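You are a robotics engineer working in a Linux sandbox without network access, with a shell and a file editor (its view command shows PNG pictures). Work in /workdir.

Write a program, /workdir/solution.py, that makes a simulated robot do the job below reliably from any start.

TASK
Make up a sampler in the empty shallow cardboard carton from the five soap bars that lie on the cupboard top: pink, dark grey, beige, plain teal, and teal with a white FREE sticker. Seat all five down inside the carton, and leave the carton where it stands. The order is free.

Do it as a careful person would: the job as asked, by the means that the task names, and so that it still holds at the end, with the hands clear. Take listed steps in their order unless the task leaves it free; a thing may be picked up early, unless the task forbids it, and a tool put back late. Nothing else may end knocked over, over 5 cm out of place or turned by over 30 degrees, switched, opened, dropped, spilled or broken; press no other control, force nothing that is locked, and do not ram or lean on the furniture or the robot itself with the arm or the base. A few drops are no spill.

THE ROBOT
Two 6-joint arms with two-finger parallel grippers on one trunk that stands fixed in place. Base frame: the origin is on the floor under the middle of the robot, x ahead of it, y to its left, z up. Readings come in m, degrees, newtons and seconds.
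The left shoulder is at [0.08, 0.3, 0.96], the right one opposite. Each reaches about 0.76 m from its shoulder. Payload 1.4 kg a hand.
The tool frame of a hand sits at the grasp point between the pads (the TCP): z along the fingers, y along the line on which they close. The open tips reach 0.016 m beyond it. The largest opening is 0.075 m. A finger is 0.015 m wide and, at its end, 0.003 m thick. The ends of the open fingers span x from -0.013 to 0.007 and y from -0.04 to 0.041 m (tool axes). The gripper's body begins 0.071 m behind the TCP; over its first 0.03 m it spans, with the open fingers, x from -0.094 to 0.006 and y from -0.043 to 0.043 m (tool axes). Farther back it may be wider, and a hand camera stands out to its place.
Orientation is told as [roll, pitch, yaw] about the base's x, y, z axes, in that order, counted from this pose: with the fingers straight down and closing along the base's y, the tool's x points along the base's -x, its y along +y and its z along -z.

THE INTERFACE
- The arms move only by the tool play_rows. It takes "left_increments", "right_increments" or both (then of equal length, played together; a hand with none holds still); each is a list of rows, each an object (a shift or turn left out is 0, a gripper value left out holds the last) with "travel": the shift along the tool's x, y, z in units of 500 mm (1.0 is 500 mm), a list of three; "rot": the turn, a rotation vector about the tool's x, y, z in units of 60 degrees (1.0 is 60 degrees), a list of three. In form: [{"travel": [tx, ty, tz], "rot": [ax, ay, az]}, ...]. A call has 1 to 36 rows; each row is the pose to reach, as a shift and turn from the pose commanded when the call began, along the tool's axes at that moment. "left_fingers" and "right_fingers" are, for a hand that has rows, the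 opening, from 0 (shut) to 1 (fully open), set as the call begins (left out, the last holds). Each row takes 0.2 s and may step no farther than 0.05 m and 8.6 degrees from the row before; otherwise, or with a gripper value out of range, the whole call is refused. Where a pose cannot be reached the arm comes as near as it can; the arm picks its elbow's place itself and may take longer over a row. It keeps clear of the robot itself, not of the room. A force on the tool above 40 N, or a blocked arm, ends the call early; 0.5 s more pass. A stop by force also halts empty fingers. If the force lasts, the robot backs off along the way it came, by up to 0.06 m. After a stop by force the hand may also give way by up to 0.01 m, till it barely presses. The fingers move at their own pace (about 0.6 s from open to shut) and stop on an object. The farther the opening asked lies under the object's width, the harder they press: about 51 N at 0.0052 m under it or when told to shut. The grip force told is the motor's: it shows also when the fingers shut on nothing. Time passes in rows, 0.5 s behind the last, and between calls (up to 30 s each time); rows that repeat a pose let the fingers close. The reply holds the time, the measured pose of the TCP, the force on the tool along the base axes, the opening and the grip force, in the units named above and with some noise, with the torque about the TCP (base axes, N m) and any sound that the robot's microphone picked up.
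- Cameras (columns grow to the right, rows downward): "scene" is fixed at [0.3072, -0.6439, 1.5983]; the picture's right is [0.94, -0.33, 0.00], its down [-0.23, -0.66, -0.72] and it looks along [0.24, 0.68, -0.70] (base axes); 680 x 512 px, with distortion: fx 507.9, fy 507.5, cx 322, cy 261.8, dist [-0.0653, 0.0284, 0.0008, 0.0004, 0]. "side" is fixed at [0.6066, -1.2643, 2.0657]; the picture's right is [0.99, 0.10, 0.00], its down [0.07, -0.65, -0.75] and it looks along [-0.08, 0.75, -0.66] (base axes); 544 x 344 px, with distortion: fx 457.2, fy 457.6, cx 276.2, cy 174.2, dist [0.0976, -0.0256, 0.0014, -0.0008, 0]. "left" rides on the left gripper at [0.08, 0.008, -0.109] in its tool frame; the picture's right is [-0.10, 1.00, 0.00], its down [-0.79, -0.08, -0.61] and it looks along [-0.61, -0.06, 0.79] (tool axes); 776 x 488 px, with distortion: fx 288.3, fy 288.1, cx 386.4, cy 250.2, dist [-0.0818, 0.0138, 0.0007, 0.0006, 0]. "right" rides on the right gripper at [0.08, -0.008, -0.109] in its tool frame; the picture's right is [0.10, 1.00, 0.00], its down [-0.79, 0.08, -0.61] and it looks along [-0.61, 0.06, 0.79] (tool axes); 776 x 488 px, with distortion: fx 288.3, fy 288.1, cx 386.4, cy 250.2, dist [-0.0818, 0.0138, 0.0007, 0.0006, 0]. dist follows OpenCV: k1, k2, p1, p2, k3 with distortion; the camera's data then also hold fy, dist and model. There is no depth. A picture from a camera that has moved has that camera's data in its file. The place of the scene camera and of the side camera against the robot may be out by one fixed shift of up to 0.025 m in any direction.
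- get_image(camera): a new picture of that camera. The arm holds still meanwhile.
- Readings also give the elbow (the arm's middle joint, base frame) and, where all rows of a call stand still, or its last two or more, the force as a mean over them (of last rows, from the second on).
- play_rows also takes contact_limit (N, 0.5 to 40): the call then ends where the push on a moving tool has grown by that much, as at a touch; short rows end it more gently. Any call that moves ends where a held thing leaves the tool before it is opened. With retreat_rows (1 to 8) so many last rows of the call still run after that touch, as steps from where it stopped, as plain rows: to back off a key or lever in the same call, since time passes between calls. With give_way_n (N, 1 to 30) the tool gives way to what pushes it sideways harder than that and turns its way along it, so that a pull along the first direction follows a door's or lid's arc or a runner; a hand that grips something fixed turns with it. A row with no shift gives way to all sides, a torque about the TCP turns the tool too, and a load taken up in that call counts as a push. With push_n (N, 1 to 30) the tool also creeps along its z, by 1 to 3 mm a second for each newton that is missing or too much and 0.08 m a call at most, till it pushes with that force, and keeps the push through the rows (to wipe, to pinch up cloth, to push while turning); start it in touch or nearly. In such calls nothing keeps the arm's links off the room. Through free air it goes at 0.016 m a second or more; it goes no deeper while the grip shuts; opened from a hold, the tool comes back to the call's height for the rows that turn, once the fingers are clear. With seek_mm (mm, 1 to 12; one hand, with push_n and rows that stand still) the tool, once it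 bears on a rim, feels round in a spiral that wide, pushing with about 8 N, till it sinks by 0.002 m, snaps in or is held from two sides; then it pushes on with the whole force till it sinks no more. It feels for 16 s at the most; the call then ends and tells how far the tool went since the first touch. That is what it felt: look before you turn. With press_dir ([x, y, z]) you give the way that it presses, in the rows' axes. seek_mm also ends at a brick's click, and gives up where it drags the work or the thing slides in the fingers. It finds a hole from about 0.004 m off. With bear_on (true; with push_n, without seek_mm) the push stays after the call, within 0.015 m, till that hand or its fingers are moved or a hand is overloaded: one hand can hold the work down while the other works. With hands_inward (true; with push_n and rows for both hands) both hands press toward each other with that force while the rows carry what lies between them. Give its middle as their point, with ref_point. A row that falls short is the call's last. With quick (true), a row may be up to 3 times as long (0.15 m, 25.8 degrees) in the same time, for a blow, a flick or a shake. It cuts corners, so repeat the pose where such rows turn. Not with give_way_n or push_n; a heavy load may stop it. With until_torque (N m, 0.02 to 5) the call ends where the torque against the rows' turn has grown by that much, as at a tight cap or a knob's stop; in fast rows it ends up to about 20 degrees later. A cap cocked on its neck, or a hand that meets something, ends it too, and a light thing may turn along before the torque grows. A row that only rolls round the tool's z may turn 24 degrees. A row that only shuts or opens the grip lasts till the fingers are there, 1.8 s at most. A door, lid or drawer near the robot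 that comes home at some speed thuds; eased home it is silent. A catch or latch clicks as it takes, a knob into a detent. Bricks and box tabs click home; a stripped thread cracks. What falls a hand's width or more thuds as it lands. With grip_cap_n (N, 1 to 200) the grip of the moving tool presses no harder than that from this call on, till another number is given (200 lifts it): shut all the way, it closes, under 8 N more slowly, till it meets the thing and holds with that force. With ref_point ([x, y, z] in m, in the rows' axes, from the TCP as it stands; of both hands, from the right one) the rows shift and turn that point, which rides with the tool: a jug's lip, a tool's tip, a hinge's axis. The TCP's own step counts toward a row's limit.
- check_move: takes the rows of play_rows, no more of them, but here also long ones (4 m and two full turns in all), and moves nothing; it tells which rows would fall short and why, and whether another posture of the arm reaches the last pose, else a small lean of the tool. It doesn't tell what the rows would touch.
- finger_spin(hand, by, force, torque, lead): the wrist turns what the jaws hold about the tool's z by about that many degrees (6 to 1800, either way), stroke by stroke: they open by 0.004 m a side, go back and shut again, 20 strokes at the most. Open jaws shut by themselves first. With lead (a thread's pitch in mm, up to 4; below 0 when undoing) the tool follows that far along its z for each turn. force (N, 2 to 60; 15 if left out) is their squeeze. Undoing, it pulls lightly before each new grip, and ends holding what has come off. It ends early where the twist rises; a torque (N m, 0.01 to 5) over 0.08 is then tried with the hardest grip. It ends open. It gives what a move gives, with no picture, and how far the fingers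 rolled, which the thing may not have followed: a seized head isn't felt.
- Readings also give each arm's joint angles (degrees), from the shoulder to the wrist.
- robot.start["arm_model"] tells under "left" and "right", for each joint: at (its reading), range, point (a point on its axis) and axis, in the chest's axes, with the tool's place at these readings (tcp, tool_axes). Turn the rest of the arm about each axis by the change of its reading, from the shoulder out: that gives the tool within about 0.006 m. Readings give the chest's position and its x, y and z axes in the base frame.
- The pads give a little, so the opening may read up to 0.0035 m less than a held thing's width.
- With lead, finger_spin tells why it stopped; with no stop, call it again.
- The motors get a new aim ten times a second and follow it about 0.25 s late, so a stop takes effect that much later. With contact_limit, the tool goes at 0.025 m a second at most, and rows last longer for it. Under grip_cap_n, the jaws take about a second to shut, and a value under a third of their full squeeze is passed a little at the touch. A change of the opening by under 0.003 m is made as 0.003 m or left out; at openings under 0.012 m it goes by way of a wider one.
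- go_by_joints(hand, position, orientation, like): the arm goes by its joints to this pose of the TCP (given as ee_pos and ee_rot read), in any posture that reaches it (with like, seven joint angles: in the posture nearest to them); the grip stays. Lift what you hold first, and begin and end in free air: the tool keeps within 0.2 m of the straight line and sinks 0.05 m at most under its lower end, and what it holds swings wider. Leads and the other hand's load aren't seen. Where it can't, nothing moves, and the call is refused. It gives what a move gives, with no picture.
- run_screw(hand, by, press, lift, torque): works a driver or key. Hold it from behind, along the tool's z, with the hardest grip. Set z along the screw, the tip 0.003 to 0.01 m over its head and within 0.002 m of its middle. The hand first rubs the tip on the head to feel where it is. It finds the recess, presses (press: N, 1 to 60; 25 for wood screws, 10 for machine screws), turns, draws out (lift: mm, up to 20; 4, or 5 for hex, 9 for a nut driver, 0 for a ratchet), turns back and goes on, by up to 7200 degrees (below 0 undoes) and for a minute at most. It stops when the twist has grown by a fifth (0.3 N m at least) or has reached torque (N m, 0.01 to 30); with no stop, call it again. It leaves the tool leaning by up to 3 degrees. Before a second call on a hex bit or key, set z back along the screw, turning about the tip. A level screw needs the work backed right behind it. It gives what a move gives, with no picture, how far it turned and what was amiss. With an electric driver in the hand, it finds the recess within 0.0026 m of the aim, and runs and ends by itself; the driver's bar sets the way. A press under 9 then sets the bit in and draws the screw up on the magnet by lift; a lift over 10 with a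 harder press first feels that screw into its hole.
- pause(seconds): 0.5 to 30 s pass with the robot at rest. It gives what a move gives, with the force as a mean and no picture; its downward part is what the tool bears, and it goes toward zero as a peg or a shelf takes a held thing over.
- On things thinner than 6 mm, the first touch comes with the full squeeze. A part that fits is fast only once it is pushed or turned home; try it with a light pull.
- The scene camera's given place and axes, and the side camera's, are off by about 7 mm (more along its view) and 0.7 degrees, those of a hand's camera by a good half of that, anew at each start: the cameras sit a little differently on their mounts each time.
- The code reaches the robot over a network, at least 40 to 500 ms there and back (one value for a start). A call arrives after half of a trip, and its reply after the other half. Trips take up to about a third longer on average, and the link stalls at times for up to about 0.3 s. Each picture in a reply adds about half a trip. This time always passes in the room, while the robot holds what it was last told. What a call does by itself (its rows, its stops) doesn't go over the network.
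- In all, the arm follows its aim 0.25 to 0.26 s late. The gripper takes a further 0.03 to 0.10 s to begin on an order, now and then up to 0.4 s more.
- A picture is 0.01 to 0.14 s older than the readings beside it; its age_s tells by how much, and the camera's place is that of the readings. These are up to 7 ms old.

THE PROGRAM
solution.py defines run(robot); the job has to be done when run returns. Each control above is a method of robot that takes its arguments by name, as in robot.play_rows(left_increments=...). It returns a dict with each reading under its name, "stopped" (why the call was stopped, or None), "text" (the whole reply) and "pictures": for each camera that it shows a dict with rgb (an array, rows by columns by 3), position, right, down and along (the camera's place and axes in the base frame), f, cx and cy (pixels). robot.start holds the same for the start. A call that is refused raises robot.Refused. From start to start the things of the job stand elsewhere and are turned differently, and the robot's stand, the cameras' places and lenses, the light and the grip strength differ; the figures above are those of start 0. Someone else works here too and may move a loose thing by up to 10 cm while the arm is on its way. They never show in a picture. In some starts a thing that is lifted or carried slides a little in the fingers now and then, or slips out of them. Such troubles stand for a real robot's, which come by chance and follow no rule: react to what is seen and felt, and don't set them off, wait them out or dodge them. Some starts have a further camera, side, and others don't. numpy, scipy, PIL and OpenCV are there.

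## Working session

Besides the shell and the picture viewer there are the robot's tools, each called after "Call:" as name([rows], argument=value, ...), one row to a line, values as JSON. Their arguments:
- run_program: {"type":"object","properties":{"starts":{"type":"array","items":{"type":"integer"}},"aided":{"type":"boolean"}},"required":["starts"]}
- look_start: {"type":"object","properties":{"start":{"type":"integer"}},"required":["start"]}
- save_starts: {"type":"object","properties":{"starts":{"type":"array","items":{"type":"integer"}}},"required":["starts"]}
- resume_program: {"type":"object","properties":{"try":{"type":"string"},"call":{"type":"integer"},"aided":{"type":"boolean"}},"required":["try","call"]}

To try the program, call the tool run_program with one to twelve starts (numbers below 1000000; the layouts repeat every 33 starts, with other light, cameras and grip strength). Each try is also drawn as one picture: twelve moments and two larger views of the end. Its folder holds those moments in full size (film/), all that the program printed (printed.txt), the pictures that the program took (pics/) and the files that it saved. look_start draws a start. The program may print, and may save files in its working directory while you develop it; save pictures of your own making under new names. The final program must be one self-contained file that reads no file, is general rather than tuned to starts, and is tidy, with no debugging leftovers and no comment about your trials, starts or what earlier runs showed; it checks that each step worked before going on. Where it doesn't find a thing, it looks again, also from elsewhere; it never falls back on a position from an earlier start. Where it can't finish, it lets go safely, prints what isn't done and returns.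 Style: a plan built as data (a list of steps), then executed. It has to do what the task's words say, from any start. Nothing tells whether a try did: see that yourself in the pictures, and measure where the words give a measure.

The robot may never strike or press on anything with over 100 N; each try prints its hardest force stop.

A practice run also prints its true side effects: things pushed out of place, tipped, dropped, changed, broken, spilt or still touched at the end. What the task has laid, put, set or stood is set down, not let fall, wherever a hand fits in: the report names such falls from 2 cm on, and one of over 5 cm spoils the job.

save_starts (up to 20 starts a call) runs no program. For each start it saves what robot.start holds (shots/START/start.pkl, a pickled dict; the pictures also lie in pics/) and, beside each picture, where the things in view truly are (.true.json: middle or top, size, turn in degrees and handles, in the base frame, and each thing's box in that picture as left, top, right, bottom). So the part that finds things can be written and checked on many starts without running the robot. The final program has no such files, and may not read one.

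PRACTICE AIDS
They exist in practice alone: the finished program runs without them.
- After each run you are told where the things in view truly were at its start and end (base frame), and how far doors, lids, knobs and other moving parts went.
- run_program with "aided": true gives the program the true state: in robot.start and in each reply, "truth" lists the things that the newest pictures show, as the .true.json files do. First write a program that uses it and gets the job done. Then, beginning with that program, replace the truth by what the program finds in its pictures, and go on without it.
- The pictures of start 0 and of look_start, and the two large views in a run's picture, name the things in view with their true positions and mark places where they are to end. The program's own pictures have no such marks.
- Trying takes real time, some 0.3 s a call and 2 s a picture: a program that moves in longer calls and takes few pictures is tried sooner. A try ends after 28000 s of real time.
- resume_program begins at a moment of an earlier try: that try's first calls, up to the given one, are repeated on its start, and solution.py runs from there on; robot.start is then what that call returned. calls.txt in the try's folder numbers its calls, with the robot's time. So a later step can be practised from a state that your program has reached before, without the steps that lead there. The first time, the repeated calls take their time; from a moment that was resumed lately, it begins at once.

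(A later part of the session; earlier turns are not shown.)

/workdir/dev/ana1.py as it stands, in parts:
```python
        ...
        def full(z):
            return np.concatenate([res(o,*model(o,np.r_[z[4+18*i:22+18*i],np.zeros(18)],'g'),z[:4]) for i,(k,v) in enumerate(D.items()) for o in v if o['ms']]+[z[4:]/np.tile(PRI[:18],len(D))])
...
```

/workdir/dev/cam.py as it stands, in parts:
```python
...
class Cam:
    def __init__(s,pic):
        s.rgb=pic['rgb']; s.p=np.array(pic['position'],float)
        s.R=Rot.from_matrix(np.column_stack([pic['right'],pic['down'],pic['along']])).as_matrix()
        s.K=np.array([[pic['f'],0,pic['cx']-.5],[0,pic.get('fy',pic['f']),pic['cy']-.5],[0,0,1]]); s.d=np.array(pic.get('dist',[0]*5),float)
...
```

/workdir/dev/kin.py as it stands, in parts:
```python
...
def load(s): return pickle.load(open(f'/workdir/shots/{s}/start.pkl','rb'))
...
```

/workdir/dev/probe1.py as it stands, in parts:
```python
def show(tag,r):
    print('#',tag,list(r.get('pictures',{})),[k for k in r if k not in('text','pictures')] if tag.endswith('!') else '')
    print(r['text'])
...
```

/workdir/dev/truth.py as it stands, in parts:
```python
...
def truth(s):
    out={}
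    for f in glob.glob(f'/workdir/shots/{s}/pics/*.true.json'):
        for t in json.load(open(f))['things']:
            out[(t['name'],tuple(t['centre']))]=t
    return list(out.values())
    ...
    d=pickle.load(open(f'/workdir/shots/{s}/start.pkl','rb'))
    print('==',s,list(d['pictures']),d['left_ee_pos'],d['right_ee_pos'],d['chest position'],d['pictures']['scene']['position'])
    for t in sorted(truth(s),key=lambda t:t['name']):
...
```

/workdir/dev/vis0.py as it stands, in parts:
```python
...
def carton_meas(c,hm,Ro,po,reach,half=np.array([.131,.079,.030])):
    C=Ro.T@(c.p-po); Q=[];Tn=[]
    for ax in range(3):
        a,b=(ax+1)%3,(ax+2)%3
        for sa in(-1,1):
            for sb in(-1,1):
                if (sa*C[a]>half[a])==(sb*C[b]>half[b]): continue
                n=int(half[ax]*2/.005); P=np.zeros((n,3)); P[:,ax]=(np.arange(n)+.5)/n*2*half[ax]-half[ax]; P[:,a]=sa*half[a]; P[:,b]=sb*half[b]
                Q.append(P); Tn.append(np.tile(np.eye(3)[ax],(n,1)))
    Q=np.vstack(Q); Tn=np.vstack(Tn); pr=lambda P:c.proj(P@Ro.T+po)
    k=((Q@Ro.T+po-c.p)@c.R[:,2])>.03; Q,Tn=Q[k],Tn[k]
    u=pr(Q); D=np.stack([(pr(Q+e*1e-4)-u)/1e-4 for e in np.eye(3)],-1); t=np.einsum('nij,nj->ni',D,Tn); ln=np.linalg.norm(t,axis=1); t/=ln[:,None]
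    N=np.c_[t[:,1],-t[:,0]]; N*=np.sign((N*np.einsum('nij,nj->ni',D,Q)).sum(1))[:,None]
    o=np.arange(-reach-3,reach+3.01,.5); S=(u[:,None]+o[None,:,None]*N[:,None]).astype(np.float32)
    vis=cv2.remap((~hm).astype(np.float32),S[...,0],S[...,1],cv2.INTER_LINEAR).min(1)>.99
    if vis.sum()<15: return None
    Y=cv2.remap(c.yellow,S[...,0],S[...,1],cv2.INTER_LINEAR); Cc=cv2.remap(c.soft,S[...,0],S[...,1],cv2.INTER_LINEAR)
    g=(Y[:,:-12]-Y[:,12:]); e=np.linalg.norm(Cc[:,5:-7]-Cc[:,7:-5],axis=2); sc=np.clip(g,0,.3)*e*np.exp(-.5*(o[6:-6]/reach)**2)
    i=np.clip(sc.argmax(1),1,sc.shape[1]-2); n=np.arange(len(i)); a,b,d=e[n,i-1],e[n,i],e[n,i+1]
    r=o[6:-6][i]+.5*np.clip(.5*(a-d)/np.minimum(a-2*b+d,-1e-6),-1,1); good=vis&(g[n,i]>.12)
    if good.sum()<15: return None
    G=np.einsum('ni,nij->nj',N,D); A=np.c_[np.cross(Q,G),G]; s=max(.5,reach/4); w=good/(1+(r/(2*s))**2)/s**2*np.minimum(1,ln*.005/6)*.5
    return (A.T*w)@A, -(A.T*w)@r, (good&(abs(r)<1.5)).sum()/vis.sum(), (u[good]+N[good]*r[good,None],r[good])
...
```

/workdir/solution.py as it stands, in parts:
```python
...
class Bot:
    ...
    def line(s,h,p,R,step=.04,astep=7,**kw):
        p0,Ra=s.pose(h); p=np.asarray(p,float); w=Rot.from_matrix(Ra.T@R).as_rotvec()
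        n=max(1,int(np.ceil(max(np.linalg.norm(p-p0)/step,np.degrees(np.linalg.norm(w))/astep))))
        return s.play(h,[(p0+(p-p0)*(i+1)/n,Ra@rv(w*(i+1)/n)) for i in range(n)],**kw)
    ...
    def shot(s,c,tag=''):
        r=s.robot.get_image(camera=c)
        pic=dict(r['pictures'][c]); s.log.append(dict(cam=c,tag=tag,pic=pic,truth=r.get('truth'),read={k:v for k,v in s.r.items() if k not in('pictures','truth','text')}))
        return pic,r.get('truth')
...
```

```bash
mkdir -p /workdir/src && cd /workdir/src && cat > 10_geometry.py <<'EOF'
"""Pack five soap bars into the shallow carton, flat and in two layers.

The hand cameras find the bars (by their labels) and the carton (by its outline), and every
picture also refines a model of each arm's errors. From what has been seen a plan is built as a
list of steps. The steps are executed and checked one by one, and the plan is built anew
whenever the world turns out to differ from it.
"""
import itertools
from collections import namedtuple

import cv2
import numpy as np
from scipy.spatial.transform import Rotation

NAMES = ("pink", "dark grey", "beige", "plain teal", "stickered teal")
TOP = 0.86                                    # height of the cupboard top
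BAR = np.array([0.0575, 0.0305, 0.0105])      # half sizes
CARTON = np.array([0.131, 0.079, 0.030])
WALL = 0.003
FLOOR, RIM = TOP + WALL, TOP + 2 * CARTON[2]
OPEN = 0.075
UP = np.array([0.0, 0.0, 1.0])


# ---------------------------------------------------------------------------------- geometry

def rigid(turn=(0, 0, 0), shift=(0, 0, 0)):
    """4 x 4 pose (or a stack of them) from a rotation vector and a shift."""
    turn, shift = np.broadcast_arrays(np.array(turn, float), np.array(shift, float))
    pose = np.zeros(turn.shape[:-1] + (4, 4))
    pose[..., :3, :3] = Rotation.from_rotvec(turn.reshape(-1, 3).copy()).as_matrix().reshape(turn.shape + (3,))
    pose[..., :3, 3], pose[..., 3, 3] = shift, 1
    return pose


def screw(x):
    return rigid(x[:3], x[3:])


def unscrew(pose):
    return np.r_[Rotation.from_matrix(pose[:3, :3]).as_rotvec(), pose[:3, 3]]


def inv(pose):
    return np.linalg.inv(pose)


def put(pose, points):
    """Points given in the frame of pose, told in the frame that pose is given in."""
    return points @ np.swapaxes(pose[..., :3, :3], -1, -2) + pose[..., None, :3, 3]


def adjoint(pose):
    turn, shift = pose[:3, :3], pose[:3, 3]
    return np.block([[turn, np.zeros((3, 3))], [np.cross(shift, turn.T).T, turn]])


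def flat(x, y, z, yaw):
    return rigid((0, 0, yaw), (x, y, z))


def yaw_of(pose):
    return np.arctan2(pose[..., 1, 0], pose[..., 0, 0])


def shifted(pose, by):
    return rigid(shift=by) @ pose


def lattice(*axes):
    return np.stack(np.meshgrid(*axes, indexing="ij"), -1).reshape(-1, len(axes))


def corners(half):
    return lattice(*[(-h, h) for h in half])


def solids_of(name, pose):
    """A thing as a list of boxes (pose, half sizes)."""
    if name != "carton":
        return [(pose, BAR)]
    walls = []
    for axis, sign in itertools.product((0, 1), (-1, 1)):
        half, middle = CARTON.copy(), np.zeros(3)
        half[axis], middle[axis] = WALL / 2, sign * (CARTON[axis] - WALL / 2)
        walls.append((pose @ rigid(shift=middle), half))
    return walls


class Arm:
    """Kinematics of one arm, with the errors between its readings and the truth."""

    AXES = np.array([[0, 0, 1], [0, 1, 0], [0, 1, 0], [0, 1, 0], [1, 0, 0], [0, 0, 1]], float)
    LINKS = np.array([[0.02, 0, 0], [0, 0, 0.264], [-0.06, 0, 0.245], [0, 0, 0.074],
                      [0, 0, 0], [0.044, 0, 0.1663]])
    LOW = np.radians([-100, -80, 26, -84, -80, -112])
    HIGH = np.radians([100, 110, 165, 84, 80, 112])
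    # Spread of the errors: base (turn, shift), joint zeros, camera mount (turn, shift).
    SPREAD = np.r_[[0.015] * 3, [0.012] * 3, np.radians([1, 1.5, 1.5, 4, 4, 4]),
                   [0.006] * 3, [0.004] * 3]

    def __init__(self, name, start):
        self.name, self.side = name, 1 if name == "left" else -1
        self.foot = np.array([0.06, 0.3 * self.side, start["chest position"][2]])
        self.mount = inv(self.reading(start)) @ camera_pose(start["pictures"][name])
        self.base, self.zeros, self.seat = np.eye(4), np.zeros(6), np.eye(4)

    def reading(self, reply):
        turn = Rotation.from_euler("xyz", reply[self.name + "_ee_rot"], degrees=True)
        return rigid(turn.as_rotvec(), reply[self.name + "_ee_pos"]) @ rigid((0, np.pi, 0))

    def frames(self, joints):
        frames = [rigid(shift=self.foot)]
        for turn, link in zip(rigid(self.AXES * joints[:, None]), rigid(shift=self.LINKS)):
            frames.append(frames[-1] @ turn @ link)
        return frames

    def invert(self, pose):
        """Joint angles of the ideal arm; out of reach, the elbow comes out straight."""
        turn = pose[..., :3, :3]
        wrist = pose[..., :3, 3] - turn @ self.LINKS[5] - self.foot
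        swing = np.arctan2(wrist[..., 1], wrist[..., 0])
        cos, sin = np.cos(swing)[..., None], np.sin(swing)[..., None]
        ahead = cos * turn[..., 0, :] + sin * turn[..., 1, :]
        across = cos * turn[..., 1, :] - sin * turn[..., 0, :]
        pitch = np.arctan2(ahead[..., 2], turn[..., 2, 2]) % (2 * np.pi)
        out = np.hypot(wrist[..., 0], wrist[..., 1]) - self.LINKS[0, 0] - self.LINKS[3, 2] * np.sin(pitch)
        up = wrist[..., 2] - self.LINKS[3, 2] * np.cos(pitch)
        upper, fore = np.linalg.norm(self.LINKS[1:3], axis=1)
        bend = np.arccos(np.clip((out**2 + up**2 - upper**2 - fore**2) / (2 * upper * fore), -1, 1))
        shoulder = np.arctan2(out, up) - np.arctan2(fore * np.sin(bend), upper + fore * np.cos(bend))
        elbow = bend - np.arctan2(self.LINKS[2, 0], self.LINKS[2, 2])
        return np.stack([swing, shoulder, elbow, pitch - shoulder - elbow,
                         -np.arcsin(np.clip(across[..., 2], -1, 1)),
                         np.arctan2(across[..., 0], across[..., 1])], -1)

    def tool(self, joints):
        """Where the tool truly is at these joint readings."""
        return self.base @ self.frames(joints + self.zeros)[-1]

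    def camera(self, joints):
        return self.tool(joints) @ self.mount @ self.seat

    def joints_for(self, pose):
        return self.invert(inv(self.base) @ pose) - self.zeros

    def slack(self, pose):
        """How far the joints stay within their range, as read and in truth (radians)."""
        joints = self.joints_for(pose)
        return np.min([np.minimum(q - self.LOW, self.HIGH - q).min(-1)
                       for q in (joints, joints + self.zeros)], axis=0)


def camera_pose(picture):
    axes = np.column_stack([picture["right"], picture["down"], picture["along"]])
    return rigid(Rotation.from_matrix(axes).as_rotvec(), picture["position"])


def hand_pose(point, heading, lean=0.0, tilt=0.0):
    """Tool pose whose fingers point down, leant towards heading and tilted sideways."""
    heading, lean, tilt = (np.asarray(a, float)[..., None] for a in (heading, lean, tilt))
    x, y, z = np.eye(3)
    return rigid(heading * z, point) @ rigid(tilt * x) @ rigid((np.pi - lean) * y)
EOF
cat > 20_vision.py <<'EOF'


# ------------------------------------------------------------------------------------ vision

# The open gripper's outline as its own camera sees it (left hand, tool frame, mm).
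OUTLINE = (
    [(6.9, -39.2, 10.8), (6.9, -44.5, -16.1), (7.0, -60.9, -54.8), (7.1, -60.9, -62.4)],
    [(5.9, -60.8, -63.3), (-41.5, -61.3, -62.8)],
    [(5.6, -37.5, 13.6), (-1.2, -37.6, 15.8), (-9.6, -37.5, 12.4), (-48.6, -37.6, -44.0)],
    [(-0.6, -19.2, -71.1), (-1.3, 1.0, -70.8)],
    [(7.0, 2.5, -74.4), (6.9, 2.2, -67.7)],
    [(7.5, 4.6, -65.3), (7.2, 26.4, -65.1)],
    [(5.8, 37.5, 13.1), (-1.0, 37.5, 16.0), (-11.3, 37.3, 10.1), (-40.3, 37.7, -32.2)],
    [(7.0, 39.4, 10.6), (7.4, 44.3, -16.7), (6.8, 59.2, -51.0), (6.4, 59.7, -71.1)])
# One finger in slices from tip to root: tool z, least tool x, thickness.
FINGER = np.array([[0.016, -0.003, 0.003], [0.012, -0.011, 0.003], [-0.016, -0.030, 0.0075],
                   [-0.044, -0.050, 0.019], [-0.055, -0.090, 0.0235], [-0.071, -0.094, 0.0235]])
FINGER_EDGE = 0.007                           # greatest tool x of a finger

# The wrapper's print (bar frame, mm): white shapes, the brand's letters, the sticker.
WHITE = (
    [(-28.3, 20.4), (-18.1, 20.4), (-13.5, 15.5), (-15.9, 13.8), (-18.2, 15.6), (-18.2, 5.3),
     (-27.9, 5.3), (-27.9, 15.5), (-30.0, 13.7), (-32.4, 15.5)],
    [(-5.4, 19.9), (8.0, 19.8), (8.7, 5.1), (-4.9, 5.0)],
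    [(19.8, 20.0), (24.2, 20.0), (24.2, 11.3), (29.0, 9.1), (28.0, 5.8), (20.0, 8.7)],
    [(-57, -11.8), (57, -12.0), (57, -22.3), (-57, -22.3)])
BRAND = (
    [(-25, -1.9), (-27.6, -0.7), (-30.2, -2.2), (-24.8, -5.8), (-27.4, -7.3), (-30.5, -6)],
    [(-22, -0.8), (-22, -6), (-19.1, -7.4), (-16.1, -6), (-16.1, -0.8)],
    [(-12.9, -0.8), (-8.7, -1), (-6.9, -4.2), (-8.7, -7.2), (-12.9, -7.3), (-12.9, -0.8)],
    [(-4.1, -0.9), (0, -1.1), (1.9, -4.2), (0, -7.2), (-4.1, -7.4), (-4.1, -0.9)],
    [(4.9, -0.9), (4.9, -7.4), (9.9, -7.5)],
    [(15.1, -0.9), (17.9, -2.1), (17.9, -6.3), (15.1, -7.6), (12.3, -6.2), (12.3, -2.1), (15.1, -0.9)],
    [(20.7, -1), (23, -7.4), (25.5, -1.3), (28, -7.5), (30.4, -1.1)])
LABEL_Z, LABEL_HALF, LABEL_STEP = 0.010, np.array([0.045, 0.025]), 0.00025
# Tint of each wrapper against its white: log(red / green), log(green / blue).
TINTS = {"pink": (0.36, -0.18), "dark grey": (-0.08, -0.12), "beige": (0.08, 0.32), "teal": (-0.7, 0.03)}

CELL = 0.0025                                 # top view of the work area
PLAN_ORIGIN, PLAN_SHAPE = np.array([0.2, -0.7]), (320, 560)
PLAN = (lattice(*map(np.arange, PLAN_SHAPE)) * CELL + PLAN_ORIGIN).reshape(PLAN_SHAPE + (2,))

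# What a picture says about a pose: its normal equations there, and how well it matched.
Fit = namedtuple("Fit", "pose hessian gradient quality name")


def blur(image, across, down=None):
    return cv2.GaussianBlur(image, (0, 0), sigmaX=across, sigmaY=down or across)


def sample(image, uv):
    uv = np.float32(uv)
    return cv2.remap(image, uv[..., 0], uv[..., 1], cv2.INTER_LINEAR)


def draw_label():
    """Layers of the print: white shapes, brand, sticker, the word that differs by sort."""
    def layer(shapes=(), strokes=(), box=None):
        image = np.zeros((257, 481), np.uint8)
        if box:
            shapes = [[box[:2], (box[2], box[1]), box[2:], (box[0], box[3])]]
        shapes, strokes = ([np.int32((np.array(p) + (60, 32)) * 0.016 / LABEL_STEP) for p in group]
                           for group in (shapes, strokes))
        cv2.fillPoly(image, shapes, 1, shift=4)
        cv2.polylines(image, strokes, False, 1, 6, shift=4)
        return np.float32(image)

    white = layer(WHITE)
    small_print = (0.7 * layer(box=(-43.6, -20.1, -31.2, -13.7)) + 0.3 * layer(box=(-5.4, -18.6, 23.7, -15.6))
                   + 0.5 * layer(box=(29.4, -18.8, 43.7, -15.0)))
    sticker = np.maximum(white, layer(box=(-0.4, 2.7, 36.0, 18.5))) - white - 0.9 * layer(box=(7, 5.2, 28.5, 16))
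    return np.dstack([white - small_print, layer(strokes=BRAND), sticker, layer(box=(-31.2, -20.2, -12.1, -13.8))])


LABEL = draw_label()


def label_at(xy, blur_xy):
    return sample(blur(LABEL, *np.maximum(blur_xy, 1e-4) / LABEL_STEP), (xy + (0.060, 0.032)) / LABEL_STEP)


def finger_points(width):
    """Corner points of the slices of both fingers, shaped (2, slices, 4, 3)."""
    one = np.array([[(x, width / 2 + y, z) for x in (back, FINGER_EDGE) for y in (0, thick)]
                    for z, back, thick in FINGER])
    return np.array([one, one * (1, -1, 1)])


def along_edges(edges, spacing):
    """Points and unit tangents along straight edges."""
    points, tangents = [], []
    for a, b in edges:
        length = np.linalg.norm(b - a)
        count = max(2, int(length / spacing))
        points.append(a + np.outer((np.arange(count) + 0.5) / count, b - a))
        tangents.append(np.tile((b - a) / length, (count, 1)))
    return np.vstack(points), np.vstack(tangents)


def descend(measure, pose, scales, spread=(0.06, 0.012)):
    """Gauss-Newton on a pose from coarse to fine, loosely held to where it began."""
    prior, begin, fit = np.diag(np.repeat(spread, 3) ** -2.0), inv(pose), None
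    for scale in scales:
        fit = measure(pose, scale)
        if fit is None:
            break
        pose = pose @ screw(-np.linalg.solve(fit.hessian + prior, fit.gradient + prior @ unscrew(begin @ pose)))
    return fit


class View:
    """One picture of a hand camera."""

    def __init__(self, arm, picture, width):
        self.arm, self.width, self.rgb = arm, width, picture["rgb"]
        self.joints = arm.invert(camera_pose(picture) @ inv(arm.mount))
        self.focal = np.array([picture["f"], picture.get("fy", picture["f"])])
        self.centre = np.array([picture["cx"], picture["cy"]]) - 0.5
        self.lens = picture.get("dist", [0] * 5)
        self.wobble, self.sightings, self.pose = np.eye(4), [], None
        self.locate()

    def locate(self):
        self.pose = self.arm.camera(self.joints) @ self.wobble

    def pixels(self, points):
        """Where points of the camera's frame show in the picture."""
        k1, k2, p1, p2, k3 = self.lens
        x, y = np.moveaxis(points[..., :2] / np.maximum(points[..., 2:], 1e-3), -1, 0)
        r = np.minimum(x * x + y * y, 6)
        gain = 1 + r * (k1 + r * (k2 + r * k3))
        bent = np.stack([x * gain + 2 * p1 * x * y + p2 * (r + 2 * x * x),
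                         y * gain + 2 * p2 * x * y + p1 * (r + 2 * y * y)], -1)
        return np.clip(bent * self.focal + self.centre, -9999, 9999)

    def project(self, points, pose=np.eye(4)):
        return self.pixels(put(inv(self.pose) @ pose, points))


class Reader:
    """Finds bars and the carton in one view."""

    def __init__(self, view):
        self.view = view
        colour = np.float32(view.rgb)
        self.white, self.soft = colour.min(2), blur(colour, 0.7)
        self.tint = -np.diff(np.log(blur(colour, 1.0) + 10), axis=2)
        rows, columns = self.white.shape
        fingers = view.pixels(put(inv(view.arm.mount @ view.arm.seat), finger_points(view.width)))
        hand = np.zeros((rows, columns), np.uint8)
        body = np.vstack([fingers[:, -1].reshape(-1, 2), [(columns / 3, rows), (columns / 1.5, rows)]])
        for part in (*fingers, body):
            cv2.fillConvexPoly(hand, cv2.convexHull(np.int32(part.reshape(-1, 2))), 1)
        self.tint -= np.median(self.tint[hand > 0], axis=0)           # the gripper is neutral grey
        self.free = np.float32(cv2.dilate(hand, np.ones((11, 11), np.uint8)) == 0)

    def visible(self, points, solids):
        """Which points (base frame) are in the picture and behind neither hand nor solids."""
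        clear = sample(self.free, self.view.project(points)) > 0.99
        for pose, half in solids:
            eye = put(inv(pose), self.view.pose[None, :3, 3])[0]
            ray = put(inv(pose), points) - eye + 1e-9
            near, far = (-half - eye) / ray, (half - eye) / ray
            enter, leave = np.minimum(near, far).max(-1), np.maximum(near, far).min(-1)
            clear &= (enter > leave) | (enter > 1) | (leave < 0)
        return clear

    def from_above(self, image, z, steepness=0.35):
        """The image laid out on the plane at height z, and where that is worth anything."""
        points = np.dstack([PLAN, np.full(PLAN_SHAPE, z)])
        uv, eye = self.view.project(points), self.view.pose[:3, 3]
        steep = eye[2] - z > steepness * np.linalg.norm(points - eye, axis=2)
        return sample(image, uv), steep & (sample(self.free, uv) > 0.99)

    def label_seeds(self):
        """Poses at which the top view looks like a label, best first."""
        plan, valid = self.from_above(self.white, TOP + 0.022)
        weight = np.float32(valid)
        plan = (blur(plan * weight, 0.8) / (blur(weight, 0.8) + 1e-3)
                - blur(plan * weight, 4) / (blur(weight, 4) + 1e-3)) * weight
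        offsets = lattice(*[np.arange(-20, 21) * CELL] * 2).reshape(41, 41, 2)
        yaws, scores = np.radians(np.arange(0, 360, 10)), []
        for yaw in yaws:
            xy = offsets @ flat(0, 0, 0, yaw)[:2, :2]
            window = np.float32((abs(xy) < LABEL_HALF - 0.002).all(2))
            pattern = (label_at(xy, np.full(2, 0.0025)) - label_at(xy, np.full(2, 0.01)))[..., 0] * window
            energy = cv2.filter2D(plan**2, -1, window) + 4 * window.sum()
            scores.append(cv2.filter2D(plan, -1, pattern / np.linalg.norm(pattern)) / np.sqrt(energy))
        best, which = np.max(scores, 0), np.argmax(scores, 0)
        peaks = np.argwhere((best == cv2.dilate(best, np.ones((9, 9)))) & (best > 0.42))
        peaks = sorted(map(tuple, peaks), key=lambda at: -best[at])[:10]
        return [flat(*PLAN[at], TOP + BAR[2], yaws[which[at]]) for at in peaks]

    def fit_bar(self, pose, solids):
        fit = descend(lambda at, scale: self.match_label(at, scale / 1000, solids), pose,
                      (5, 5, 4, 3, 3, 2, 2, 1, 1, 0.5, 0.5, 0.5))
        return fit if fit and fit.quality > 0.8 else None

    def match_label(self, pose, smooth, solids):
        """Compare the picture with the print of a bar at this pose."""
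        eye = (inv(pose) @ self.view.pose)[:3, 3]
        cross = self.view.project(np.array([[0, 0, LABEL_Z], [1e-3, 0, LABEL_Z], [0, 1e-3, LABEL_Z]]), pose)
        footprint = 1e-3 * np.linalg.norm(np.linalg.pinv(cross[1:] - cross[0]), axis=0)
        if eye[2] < LABEL_Z + 0.01 or not 1e-4 < footprint.max() < 0.005:
            return None
        step = np.clip(max(footprint.min(), smooth / 2), 0.0006, 0.002)
        xs, ys = (np.arange(-int(h / step), int(h / step) + 1) * step for h in LABEL_HALF)
        points = lattice(xs, ys, [LABEL_Z]).reshape(len(xs), len(ys), 3)
        seen = self.visible(put(pose, points), solids)
        if seen.mean() < 0.4:
            return None
        uv, layers = self.view.project(points, pose), label_at(points[..., :2], footprint)
        weight = np.float32(seen)[..., None]
        stack = np.dstack([sample(self.white, uv), layers]) * weight
        fine, coarse = (blur(np.dstack([stack, weight]), s / step) for s in (smooth, smooth + 0.009))
        stack = fine[..., :5] / (fine[..., 5:] + 1e-3) - coarse[..., :5] / (coarse[..., 5:] + 1e-3)
        shown, basis, trust = stack[seen][:, 0], stack[seen][:, 1:], 1.0
        for _ in range(3):
            solver = np.linalg.solve((basis.T * trust) @ basis + np.eye(4) * 0.05, basis.T * trust)
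            gains = solver @ shown
            misfit = shown - basis @ gains
            noise = max(1.48 * np.median(abs(misfit)), 0.04 * abs(gains[0]), 0.5)
            trust = 1 / (1 + (misfit / (2.4 * noise)) ** 2)
        if gains[0] < 4:
            return None
        slope = np.dstack(np.gradient(stack @ np.r_[1, gains] / 2, step))[seen]
        rays = points[seen] - eye
        slope = np.c_[slope, -(slope * rays[:, :2]).sum(1) / rays[:, 2]]
        change = np.c_[np.cross(points[seen], slope), slope]
        change -= basis @ (solver @ change)
        weighted = change.T * trust * step**2 / (16 * np.prod(np.hypot(footprint, smooth)) + 2e-5) / noise**2
        return Fit(pose, weighted @ change, weighted @ misfit, np.corrcoef(shown, basis @ gains)[0, 1],
                   self.name_bar(sample(self.tint, uv)[seen], layers[seen], gains))

    @staticmethod
    def name_bar(tint, layers, gains):
        """Which bar this is; just "teal" where the sticker's place is hidden."""
        body = np.median(tint[abs(layers).sum(1) < 0.3], axis=0) if (abs(layers).sum(1) < 0.3).any() else 0
        name = min(TINTS, key=lambda n: min(np.linalg.norm(body - np.multiply(TINTS[n], k)) for k in (0.5, 1)))
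        if name == "teal" and (abs(layers[:, 2]) > 0.2).mean() > 0.03:
            return "stickered teal" if gains[2] > 0.35 * gains[0] else "plain teal"
        return name

    def carton_votes(self):
        """Top view: above zero under cardboard, below zero on anything else, zero if unseen."""
        card = np.float32((self.tint[..., 1] > 0.36) & (self.tint[..., 0] > 0.05)) - 0.4
        low, high = (self.from_above(card, z, 0.25) for z in (TOP, RIM))
        return np.minimum(low[0], high[0]) * (low[1] & high[1])

    def fit_carton(self, pose, solids):
        def measure(at, reach):
            eye = (inv(at) @ self.view.pose)[:3, 3]
            ends = corners(CARTON)
            outline = [(a, b) for a, b in itertools.combinations(ends, 2)
                       if (a != b).sum() == 1 and ((np.sign(a) * eye > CARTON) & (a == b)).sum() == 1]
            points, tangents = along_edges(outline, 0.005)
            seen = self.visible(put(at, points)[None], solids)[0]
            return match_edges(self.view, self.soft, at, points[seen], tangents[seen], reach,
                               self.tint[..., 1], self.free) if seen.sum() > 25 else None

        fit = descend(measure, pose, (14, 12, 8, 8, 5, 4, 3, 3, 3))
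        return fit._replace(name="carton") if fit and fit.quality > 0.65 else None


def edge_frames(view, pose, points, tangents):
    """Pixels of edge points, their normals in the picture, and how the pixels move with the points."""
    uv = view.project(points, pose)
    moves = np.stack([(view.project(points + axis * 1e-4, pose) - uv) / 1e-4 for axis in np.eye(3)], -1)
    normals = np.einsum("nij,nj->ni", moves, tangents)[:, ::-1] * (1, -1)
    return uv, normals / (np.linalg.norm(normals, axis=1, keepdims=True) + 1e-9), moves


def match_edges(view, image, pose, points, tangents, reach, inner=None, free=None):
    """Compare model edges with the nearest strong edges; inner is an image that is higher inside."""
    uv, normals, moves = edge_frames(view, pose, points, tangents)
    normals *= np.sign(np.einsum("ni,nij,nj->n", normals, moves, points))[:, None]
    steps = np.arange(-reach - 3, reach + 3.1, 0.5)
    lines = uv[:, None] + steps[:, None] * normals[:, None]
    profile, steps = sample(image, lines), steps[6:-6]
    strength = np.linalg.norm(profile[:, 5:-7] - profile[:, 7:-5], axis=2)
    drop, usable = np.ones_like(strength), np.ones(len(uv), bool)
    if inner is not None:
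        drop, usable = sample(inner, lines), sample(free, lines).min(1) > 0.99
        drop = np.clip(drop[:, :-12] - drop[:, 12:], 0, 0.3)
    rows = np.arange(len(uv))
    peak = np.clip((strength * drop * np.exp(-0.5 * (steps / reach) ** 2)).argmax(1), 1, len(steps) - 2)
    before, at, after = (strength[rows, peak + k] for k in (-1, 0, 1))
    offset = steps[peak] + 0.5 * np.clip(0.5 * (before - after) / np.minimum(before - 2 * at + after, -1e-6), -1, 1)
    found = usable & (drop[rows, peak] > 0.12)
    if found.sum() < 20:
        return None
    slope, noise = np.einsum("ni,nij->nj", normals, moves), max(0.5, reach / 4)
    change = np.c_[np.cross(points, slope), slope]
    weighted = change.T * found * 0.4 / (noise**2 + (offset / 2) ** 2)
    return Fit(pose, weighted @ change, -weighted @ offset, (found & (abs(offset) < 1.5)).sum() / usable.sum(), None)


def fit_gripper(views):
    """Where the open gripper sits in its camera's frame, from the mean of several views."""
    view, arm = views[0], views[0].arm
    image = blur(np.mean([v.rgb for v in views], axis=0, dtype=np.float32), 0.8)
    lines = [np.array(line) * (1, arm.side, 1) / 1000 for line in OUTLINE]
    points, tangents = along_edges([edge for line in lines for edge in zip(line, line[1:])], 0.002)
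    pose = view.pose @ inv(arm.mount)
    normals = edge_frames(view, pose, points, tangents)[1][::3]
    shifts = lattice(*[np.linspace(-0.015, 0.015, 25)] * 3)
    uv = view.project(points[::3] + shifts[:, None], pose)
    strength = np.linalg.norm(sample(image, uv + 2 * normals) - sample(image, uv - 2 * normals), axis=2)
    pose = pose @ rigid(shift=shifts[np.minimum(strength, 20).mean(1).argmax()])
    fit = descend(lambda at, reach: match_edges(view, image, at, points, tangents, reach),
                  pose, (5, 4, 3, 2, 2), (0.008, 0.004))
    return fit._replace(pose=inv(view.pose) @ fit.pose) if fit and fit.quality > 0.7 else None


def find_carton(votes):
    """The pose at which the carton's footprint gathers most votes, or None."""
    offsets = lattice(*[np.arange(-62, 63) * CELL] * 2).reshape(125, 125, 2)
    best, pose = 0.12, None
    for yaw in np.radians(np.arange(0, 180, 4)):
        window = np.float32((abs(offsets @ flat(0, 0, 0, yaw)[:2, :2]) < CARTON[:2]).all(2))
        score = cv2.filter2D(np.float32(votes), -1, window / window.sum(), borderType=cv2.BORDER_CONSTANT)
        at = np.unravel_index(score.argmax(), PLAN_SHAPE)
        if score[at] > best:
            best, pose = score[at], flat(*PLAN[at], TOP + CARTON[2], yaw)
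    return pose
EOF
cat > 30_world.py <<'EOF'


# ------------------------------------------------------------------------------------- world

WOBBLE = np.repeat([0.003, 0.0008], 3)        # what the arm model leaves unexplained in one view


class Stay:
    """A thing for as long as it lies in one place."""

    def __init__(self, name, pose):
        self.name, self.pose = name, pose


class Sighting:
    """A fit as a whitened measurement of a pose in the camera's frame."""

    def __init__(self, stay, seen, fit):
        values, vectors = np.linalg.eigh(fit.hessian)
        values = np.sqrt(np.maximum(values, 1e-6))
        self.stay, self.seen, self.unseen = stay, seen, inv(seen)
        self.root, self.rest = (vectors * values).T, vectors.T @ fit.gradient / values

    def misfit(self, pose):
        return self.root @ unscrew(self.unseen @ pose) + self.rest


class World:
    """What is known of the things and of the arms' errors, fitted to all views together."""

    def __init__(self, arms):
        self.arms, self.views, self.stays, self.grippers = arms, [], {}, {}
        self.bare = np.zeros(PLAN_SHAPE, bool)

    def poses(self):
        return {name: stay.pose for name, stay in self.stays.items()}

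    def solids(self, but=()):
        return [box for name, stay in self.stays.items() if name not in but for box in solids_of(name, stay.pose)]

    def resting(self, stay):
        """The nearest pose in which the thing would lie flat on something, and how surely it does."""
        x, y, z = stay.pose[:3, 3]
        levels, spread = [TOP + (CARTON if stay.name == "carton" else BAR)[2]], 1.0
        if stay.name != "carton" and "carton" in self.stays and in_carton(self.stays["carton"].pose, stay.pose):
            levels, spread = FLOOR + BAR[2] * np.array([1, 3]), 4.0
        level = min(levels, key=lambda height: abs(height - z))
        return flat(x, y, level, yaw_of(stay.pose)), np.array([0.006, 0.006, 1, 1, 1, 0.0004]) * spread

    def solve(self, tolerances=(4, 4, 4)):
        """Robust least squares over the arms' errors, each view's wobble and each thing's pose."""
        stays = list({id(s.stay): s.stay for view in self.views for s in view.sightings}.values())
        sizes = [(arm, 18) for arm in self.arms] + [(item, 6) for item in self.views + stays]
        ends = np.cumsum([size for _, size in sizes])
        place = {item: np.arange(end - size, end) for (item, size), end in zip(sizes, ends)}
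        for tolerance in tolerances:
            hessian, gradient = np.eye(ends[-1]), np.zeros(ends[-1])

            def add(index, change, misfit, scale=np.inf):
                weighted = change.T / (1 + misfit @ misfit / scale**2)
                hessian[np.ix_(index, index)] += weighted @ change
                gradient[index] += weighted @ misfit

            for arm in self.arms:
                pivot = rigid(shift=arm.foot)
                errors = np.r_[unscrew(inv(pivot) @ arm.base @ pivot), arm.zeros, unscrew(arm.seat)]
                add(place[arm], np.diag(1 / arm.SPREAD), errors / arm.SPREAD)
                if arm in self.grippers:
                    own, mount = self.grippers[arm], arm.mount @ arm.seat
                    add(place[arm][12:], -own.root @ adjoint(mount), own.misfit(inv(mount)))
            for view in self.views:
                arm = view.arm
                add(place[view], np.diag(1 / WOBBLE), unscrew(view.wobble) / WOBBLE)
                frames = [adjoint(arm.base @ frame) for frame in arm.frames(view.joints + arm.zeros)[:6]]
                moves = np.column_stack([frames[0], *[f[:, :3] @ axis for f, axis in zip(frames, arm.AXES)],
                                         adjoint(view.pose), adjoint(view.pose)])
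                for sighting in view.sightings:
                    pose = sighting.stay.pose
                    add(np.r_[place[arm], place[view], place[sighting.stay]],
                        sighting.root @ np.c_[-adjoint(inv(pose)) @ moves, np.eye(6)],
                        sighting.misfit(inv(view.pose) @ pose), tolerance)
            for stay in stays:
                rest, spread = self.resting(stay)
                add(place[stay], np.diag(1 / spread), unscrew(inv(rest) @ stay.pose) / spread, tolerance)
            step = -np.linalg.solve(hessian, gradient)
            for arm in self.arms:
                base, zeros, seat = step[place[arm]].reshape(3, 6)
                pivot = rigid(shift=arm.foot)
                arm.base = arm.base @ pivot @ screw(base) @ inv(pivot)
                arm.zeros, arm.seat = arm.zeros + zeros, arm.seat @ screw(seat)
            for view in self.views:
                view.wobble = view.wobble @ screw(step[place[view]])
                view.locate()
            for stay in stays:
                stay.pose = stay.pose @ screw(step[place[stay]])

    def read(self, view, search):
        """Fits of the things in one view, by name: where they are expected, else wherever they show."""
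        reader, fits = Reader(view), {}

        def accept(fit):
            if fit and fit.name == "teal":
                known = [n for n in self.stays if n.endswith("teal") and gap(self.stays[n].pose, fit.pose) < 0.02]
                fit = fit._replace(name=known[0]) if known else None
            if fit and (fit.name not in fits or fit.quality > fits[fit.name].quality):
                fits[fit.name] = fit

        for name, stay in self.stays.items():
            fit = reader.fit_carton if name == "carton" else reader.fit_bar
            accept(fit(stay.pose, self.solids(but=[name])))
        if search:
            walls = self.solids(but=NAMES)
            for seed in reader.label_seeds():
                if all(gap(seed, fit.pose) > 0.015 for fit in fits.values() if fit.name != "carton"):
                    accept(reader.fit_bar(seed, walls))
        return fits

    def record(self, view, fits):
        view.sightings = [Sighting(self.stays.setdefault(name, Stay(name, fit.pose)), inv(view.pose) @ fit.pose, fit)
                          for name, fit in fits.items()]

    def survey(self, views):
        """Take in views of a still scene, going over them again as the arms become better known."""
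        self.views += views
        for arm in self.arms:
            own = [view for view in self.views if view.arm is arm and view.width > OPEN - 0.001]
            fit = fit_gripper(own) if own else None
            if fit:
                self.grippers[arm] = Sighting(None, fit.pose, fit)
                arm.seat = inv(fit.pose @ arm.mount)
        for search in (True, True, False):
            for view in views:
                view.locate()
                self.record(view, self.read(view, search))
            self.solve((1000, 300, 100, 30, 10, 4, 4))
            if "carton" not in self.stays:
                pose = find_carton(np.mean([Reader(view).carton_votes() for view in views], axis=0) * 2)
                if pose is not None:
                    self.stays["carton"] = Stay("carton", pose)


def gap(pose, other):
    return np.linalg.norm(pose[:3, 3] - other[:3, 3])


def in_carton(carton, pose):
    return (abs((inv(carton) @ pose)[:2, 3]) < CARTON[:2]).all()
EOF
cd ../dev && cat > build.py <<'EOF'
import glob,sys
def source(extra=(),upto='99'):
    s=''.join(open(f).read() for f in sorted(glob.glob('/workdir/src/*.py')) if f.split('/')[-1][:2]<=upto)
    return s+''.join('\n\n'+open(f).read() for f in extra)
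if __name__=='__main__':
    upto='99'; a=sys.argv[1:]
    if a and a[0].isdigit(): upto=a.pop(0)
    open('/workdir/solution.py','w').write(source(a,upto))
EOF
cat > lib.py <<'EOF'
import build
open('/tmp/libsrc.py','w').write(build.source())
exec(compile(build.source(),'/tmp/libsrc.py','exec'))
import pickle,time,sys
np.set_printoptions(precision=2,suppress=True,linewidth=200)
def truth_poses(tr):
    bars=[t for t in tr if t['name']=='soap bar']; k=dict(zip(NAMES[:4],bars))
    for t in tr:
        if t['name']=='soap carton': k['carton']=t
        if t['name']=='stickered soap bar': k['stickered teal']=t
    return {n:flat(*t['centre'][:2],TOP+(CARTON if n=='carton' else BAR)[2],np.radians(t['yaw'])) for n,t in k.items()}
def perr(a,b):
    return np.r_[(a[:3,3]-b[:3,3])*1000,(np.degrees(yaw_of(a)-yaw_of(b))+90)%180-90]
EOF
cat > t_survey.py <<'EOF'
from lib import *
for run in sys.argv[1:]:
    L=pickle.load(open(f'../runs/{run}/log.pkl','rb')); s=int(run.split('start')[1]); st=pickle.load(open(f'../shots/{s}/start.pkl','rb'))
    arms={h:Arm(h,st) for h in('left','right')}; w=World(list(arms.values())); T=truth_poses(L[0]['truth'])
    V=[]
    for h in arms: V+=[View(arms[h],e['pic'],.075) for e in [e for e in L if e['cam']==h][-7:]]
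    t=time.time(); w.survey(V); print(run,'%.1fs'%(time.time()-t),[''.join(s.stay.name[0] if s.stay.name!='plain teal' else 't' for s in v.sightings) for v in V])
    for n,p in w.poses().items(): print('  ',n,perr(p,T[n]) if n in T else p[:3,3],end='')
    print()
    for a in w.arms: print('  ',np.degrees(a.zeros),unscrew(a.seat)[3:]*1000,np.round([np.linalg.norm(s.misfit(inv(v.pose)@s.stay.pose)) for v in V if v.arm is a for s in v.sightings],0))
EOF
python3 t_survey.py 003_start0 004_start7 004_start8 004_start12 004_start14
```

```text
003_start0 95.9s ['tc', 'pbc', 'pbsc', 'tc', 'tpc', 'tpc', 'tpbc', 'sc', 'pbsc', 'psc', 'pbsc', 'tc', 'psc', 'sc']
   plain teal [-2.3  -8.22 -0.21 -1.03]   pink [-3.07 -3.8   0.03 -0.57]   beige [-1.47 -5.92  0.1  -1.34]   stickered teal [-12.29  -6.63   0.09  -0.64]   carton [-7.07 -7.52 -0.01 -1.31]
   [-0.17 -0.41  0.83 -1.76  2.86  6.06] [ 2.23 -1.88 -0.62] [1. 2. 2. 1. 1. 1. 2. 1. 1. 1. 1. 0. 2. 1. 2. 4. 2. 1. 1. 2. 2.]
   [-0.37  0.36  0.13  5.36 -0.29  3.46] [1.09 1.23 1.71] [1. 1. 1. 1. 2. 1. 1. 1. 1. 1. 1. 3. 1. 1. 3. 1. 1. 1. 1. 1.]
004_start7 103.9s ['tpbc', 'tbc', 'sdc', 'tpsdc', 'tpbc', 'pbsdc', 'tpsdc', 'psdc', 'psc', 'tpbsc', 'tpbsc', 'psc', 'tsdc', 'tpsdc']
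   plain teal [2.92 6.61 0.34 0.4 ]   pink [ 3.58  5.87 -0.17  0.04]   beige [ 2.67  5.07 -0.06  0.35]   stickered teal [6.29 5.66 0.03 0.25]   dark grey [7.07 6.22 0.15 0.31]   carton [ 5.    6.58 -0.25  0.12]
   [ 0.41 -0.13  0.14  1.28  0.24  0.  ] [ 1.39  1.62 -7.34] [2. 3. 2. 1. 2. 2. 1. 2. 1. 5. 2. 2. 2. 1. 3. 1. 3. 1. 3. 2. 1. 2. 1. 2. 1. 2. 3. 1. 2.]
   [ 0.02  0.03 -0.21 -2.81 -2.16 -1.4 ] [3.04 2.59 4.04] [ 2.  4.  4.  2.  2.  2.  2.  2.  1.  1.  6. 22.  1.  1.  1.  3. 21.  2.  4.  5.  1.  2.  1. 10.  1.  3.  2.  1.  7.]
004_start8 111.3s ['tpbc', 'tpbc', 'psdc', 'tbsc', 'tsdc', 'sdc', 'c', 'sd', 'sdc', 'tpc', 'tpc', 'tbc', 'tpbc', 'tpc']
   plain teal [-5.95 -3.14 -0.19 -0.23]   pink [72.18 28.31  0.08  4.15]   beige [-6.18 -2.73  0.19 -0.01]   stickered teal [-7.31 -2.69  0.2   0.67]   dark grey [-8.23 -2.8   0.06 -0.14]   carton [-6.87 -2.75 -0.33 -0.14]
   [-0.15  0.53  0.45  1.25 -0.23  3.99] [-1.96  2.55  0.23] [1. 1. 1. 2. 1. 1. 1. 8. 1. 3. 1. 3. 1. 1. 2. 2. 1. 3. 1. 6. 4. 2. 3. 3.]
   [0.18 0.22 0.94 1.21 1.99 0.24] [-0.12  2.11 -7.7 ] [1. 1. 1. 1. 3. 1. 1. 4. 1. 5. 1. 1. 1. 3. 1. 1. 1. 2. 1. 2. 4.]
004_start12 109.2s ['btpc', 'tpc', 'tsdc', 'sc', 'tc', 'psc', 'tc', 'sd', 'bpsc', 'btpc', 'c', 'tp', 'tsc', 'tc']
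   beige [-6.12 -1.63 -0.1   0.3 ]   plain teal [-6.21 -2.42  0.07  0.12]   pink [-6.53 -1.56  0.04 -0.35]   stickered teal [-7.96 -2.66  0.01 -0.03]   dark grey [-8.06 -2.86 -0.25 -0.05]   carton [-7.54 -2.33  0.23 -0.12]
   [ 0.45  1.19  0.37  2.97  2.92 -1.17] [-0.54 -1.6   2.29] [1. 1. 3. 1. 3. 3. 3. 1. 2. 1. 2. 1. 2. 1. 1. 2. 2. 2. 1. 2.]
   [ 0.01 -0.36  0.71 -0.14  0.71  1.97] [ 3.03  2.27 13.06] [ 3.  1.  2.  2.  3.  3.  2.  3.  2.  1.  3.  1.  1.  1.  3. 12.  1.  4.]
004_start14 105.2s ['bptc', 'tsc', 'ptsdc', 'tc', 'ptsdc', 'c', 'c', 'tsdc', 'tsd', 'tsc', 'bpt', 'ptc', 'ts', 'bptsd']
   beige [-12.     1.75   0.19   0.17]   pink [-11.44   0.43  -0.02   0.32]   plain teal [-11.11   0.8   -0.27   0.44]   stickered teal [-10.81  -0.55   0.25   0.01]   dark grey [-10.57   0.27  -0.06   0.62]   carton [-11.38  -0.    -0.09   0.22]
   [-0.29  1.13 -0.53  2.9  -1.78  4.55] [ 3.35  3.74 -1.83] [2. 3. 2. 2. 1. 1. 9. 1. 1. 1. 1. 3. 2. 5. 1. 1. 2. 1. 2. 3. 2.]
   [ 0.01  0.22  0.1   3.08 -0.03 -3.03] [ 1.59 -1.34 -7.24] [ 2.  4.  3.  2.  2.  2.  1.  2.  1. 63.  2.  2.  1.  1.  2.  1.  1.  1.  2.  1.  2.  3.  1.]
```

```bash
cd /workdir/dev && OMP_NUM_THREADS=1 python3 -m cProfile -s tottime t_survey.py 003_start0 | head -32 | cut -c1-150
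```

```text
003_start0 99.5s ['tc', 'pbc', 'pbsc', 'tc', 'tpc', 'tpc', 'tpbc', 'sc', 'pbsc', 'psc', 'pbsc', 'tc', 'psc', 'sc']
   plain teal [-2.3  -8.22 -0.21 -1.03]   pink [-3.07 -3.8   0.03 -0.57]   beige [-1.47 -5.92  0.1  -1.34]   stickered teal [-12.29  -6.63   0.09  -0.
   [-0.17 -0.41  0.83 -1.76  2.86  6.06] [ 2.23 -1.88 -0.62] [1. 2. 2. 1. 1. 1. 2. 1. 1. 1. 1. 0. 2. 1. 2. 4. 2. 1. 1. 2. 2.]
   [-0.37  0.36  0.13  5.36 -0.29  3.46] [1.09 1.23 1.71] [1. 1. 1. 1. 2. 1. 1. 1. 1. 1. 1. 3. 1. 1. 3. 1. 1. 1. 1. 1.]
         6780152 function calls (6649069 primitive calls) in 99.861 seconds

   Ordered by: internal time

   ncalls  tottime  percall  cumtime  percall filename:lineno(function)
    12667   68.809    0.005   68.809    0.005 {GaussianBlur}
     2061   11.934    0.006   11.934    0.006 {filter2D}
   122663    4.022    0.000    4.022    0.000 {method 'reduce' of 'numpy.ufunc' objects}
     3567    2.856    0.001   31.801    0.009 libsrc.py:362(match_label)
    11993    1.298    0.000    1.613    0.000 libsrc.py:289(pixels)
    14145    1.011    0.000    1.142    0.000 _linalg.py:382(solve)
      337    0.851    0.003    0.851    0.003 {method 'argmax' of 'numpy.ndarray' objects}
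    37230    0.814    0.000    0.863    0.000 libsrc.py:48(put)
     3781    0.668    0.000    4.292    0.001 libsrc.py:320(visible)
    17066    0.609    0.000    0.609    0.000 {remap}
    13918    0.451    0.000    0.451    0.000 {method 'partition' of 'numpy.ndarray' objects}
    17023    0.314    0.000    0.371    0.000 _index_tricks_impl.py:344(__getitem__)
    13919    0.247    0.000    0.292    0.000 _shape_base_impl.py:676(dstack)
       28    0.237    0.008   64.112    2.290 libsrc.py:338(label_seeds)
     5491    0.230    0.000   67.792    0.012 libsrc.py:241(label_at)
       56    0.188    0.003    1.247    0.022 libsrc.py:306(__init__)
     4974    0.188    0.000    0.551    0.000 libsrc.py:40(unscrew)
    39684    0.182    0.000    0.388    0.000 _linalg.py:557(inv)
       56    0.163    0.003    0.163    0.003 _function_base_impl.py:1391(diff)
     6807    0.139    0.000    0.350    0.000 numeric.py:1556(cross)
    71758    0.134    0.000    0.205    0.000 numeric.py:1420(normalize_axis_tuple)
     8157    0.131    0.000    0.222    0.000 libsrc.py:27(rigid)
     3437    0.130    0.000    0.143    0.000 _function_base_impl.py:994(gradient)
```

```bash
cd /workdir/src && python3 - <<'EOF'
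import re
s=open('20_vision.py').read()
s=s.replace("""LABEL_Z, LABEL_HALF, LABEL_STEP = 0.010, np.array([0.045, 0.025]), 0.00025""","""LABEL_Z, LABEL_HALF = 0.010, np.array([0.045, 0.025])""")
a=s.index("def draw_label():"); b=s.index("def finger_points")
s=s[:a]+'''@functools.lru_cache(maxsize=100)
def label_image(blur_x, blur_y):
    """Layers of the print at 0.5 mm a pixel: white shapes, brand, sticker, the sort's own word."""
    def layer(shapes=(), strokes=(), box=None):
        image = np.zeros((257, 481), np.uint8)
        if box:
            shapes = [[box[:2], (box[2], box[1]), box[2:], (box[0], box[3])]]
        shapes, strokes = ([np.int32((np.array(p) + (60, 32)) * 64) for p in group] for group in (shapes, strokes))
        cv2.fillPoly(image, shapes, 1, shift=4)
        cv2.polylines(image, strokes, False, 1, 6, shift=4)
        return np.float32(image[::2, ::2])

    white = layer(WHITE)
    small_print = (0.7 * layer(box=(-43.6, -20.1, -31.2, -13.7)) + 0.3 * layer(box=(-5.4, -18.6, 23.7, -15.6))
                   + 0.5 * layer(box=(29.4, -18.8, 43.7, -15.0)))
    sticker = np.maximum(white, layer(box=(-0.4, 2.7, 36.0, 18.5))) - white - 0.9 * layer(box=(7, 5.2, 28.5, 16))
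    layers = [white - small_print, layer(strokes=BRAND), sticker, layer(box=(-31.2, -20.2, -12.1, -13.8))]
    return blur(np.dstack(layers), blur_x, blur_y)


def label_at(xy, blur_xy):
    return sample(label_image(*np.maximum(np.round(blur_xy / 0.00025), 1) / 2), (xy + (0.060, 0.032)) / 0.0005)


'''+s[b:]
s=s.replace("""        offsets = lattice(*[np.arange(-20, 21) * CELL] * 2).reshape(41, 41, 2)
        yaws, scores = np.radians(np.arange(0, 360, 10)), []
""","""        left, top, width, height = cv2.boundingRect(np.uint8(valid))
        if min(width, height) < 20:
            return []
        plan = plan[top:top + height, left:left + width]
        offsets = lattice(*[np.arange(-20, 21) * CELL] * 2).reshape(41, 41, 2)
        yaws, scores = np.radians(np.arange(0, 360, 10)), []
""").replace("flat(*PLAN[at], TOP + BAR[2], yaws[which[at]])","flat(*PLAN[top + at[0], left + at[1]], TOP + BAR[2], yaws[which[at]])")
open('20_vision.py','w').write(s)
s=open('10_geometry.py').read()
s=s.replace("import itertools\n","import functools\nimport itertools\n")
open('10_geometry.py','w').write(s)
EOF
cd ../dev; OMP_NUM_THREADS=1 python3 -m cProfile -s tottime t_survey.py 003_start0 | head -16 | cut -c1-150
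cat > t_view.py <<'EOF'
from lib import *
def overlay(v,poses,col=(0,255,0),im=None):
    im=(255*(v.rgb/255.)**.7).astype(np.uint8) if im is None else im
    for n,p in poses.items():
        half=CARTON if n=='carton' else BAR; E=corners(half)
        for a,b in itertools.combinations(E,2):
            if (a!=b).sum()==1 and (n=='carton' or (a[2]>0 and b[2]>0)):
                P=a+np.outer(np.linspace(0,1,10),b-a)
                if put(inv(v.pose)@p,P)[:,2].min()>.02: cv2.polylines(im,[np.int32(v.project(P,p)*16)],False,col,1,cv2.LINE_AA,4)
    return im
def montage(ims,f,cols=3,w=520):
    ims=[cv2.resize(i,(w,int(w*i.shape[0]/i.shape[1])),interpolation=cv2.INTER_AREA) for i in ims]
    while len(ims)%cols: ims.append(ims[0]*0)
    cv2.imwrite(f,np.vstack([np.hstack(ims[i:i+cols]) for i in range(0,len(ims),cols)])[:,:,::-1])
EOF
```

```text
003_start0 26.3s ['tc', 'pbc', 'pbsc', 'tc', 'tpc', 'tpc', 'tpbc', 'sc', 'pbsc', 'psc', 'pbsc', 'tc', 'psc', 'scd']
   plain teal [-1.78 -9.17 -0.2  -1.15]   pink [-2.58 -4.53  0.04 -0.66]   beige [-0.88 -6.81  0.13 -1.47]   stickered teal [-11.89  -7.66  -0.15  -0.
   [-0.19 -0.42  0.83 -1.75  2.86  6.07] [ 2.23 -1.88 -0.62] [1. 2. 1. 1. 1. 1. 2. 1. 1. 1. 1. 0. 2. 1. 2. 4. 2. 1. 1. 2. 2.]
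   [-0.38  0.47  0.08  5.34 -0.28  3.47] [1.07 1.24 1.71] [1. 1. 1. 1. 2. 1. 1. 2. 1. 1. 1. 2. 1. 1. 3. 1. 2. 1. 1. 1. 2.]
         6938718 function calls (6806733 primitive calls) in 26.652 seconds

   Ordered by: internal time

   ncalls  tottime  percall  cumtime  percall filename:lineno(function)
     2061    6.157    0.003    6.157    0.003 {filter2D}
   125411    4.056    0.000    4.056    0.000 {method 'reduce' of 'numpy.ufunc' objects}
     3626    2.982    0.001   15.674    0.004 libsrc.py:365(match_label)
     7481    1.739    0.000    1.739    0.000 {GaussianBlur}
    12153    1.371    0.000    1.698    0.000 libsrc.py:288(pixels)
    14341    1.048    0.000    1.172    0.000 _linalg.py:382(solve)
    38847    0.866    0.000    0.918    0.000 libsrc.py:49(put)
```

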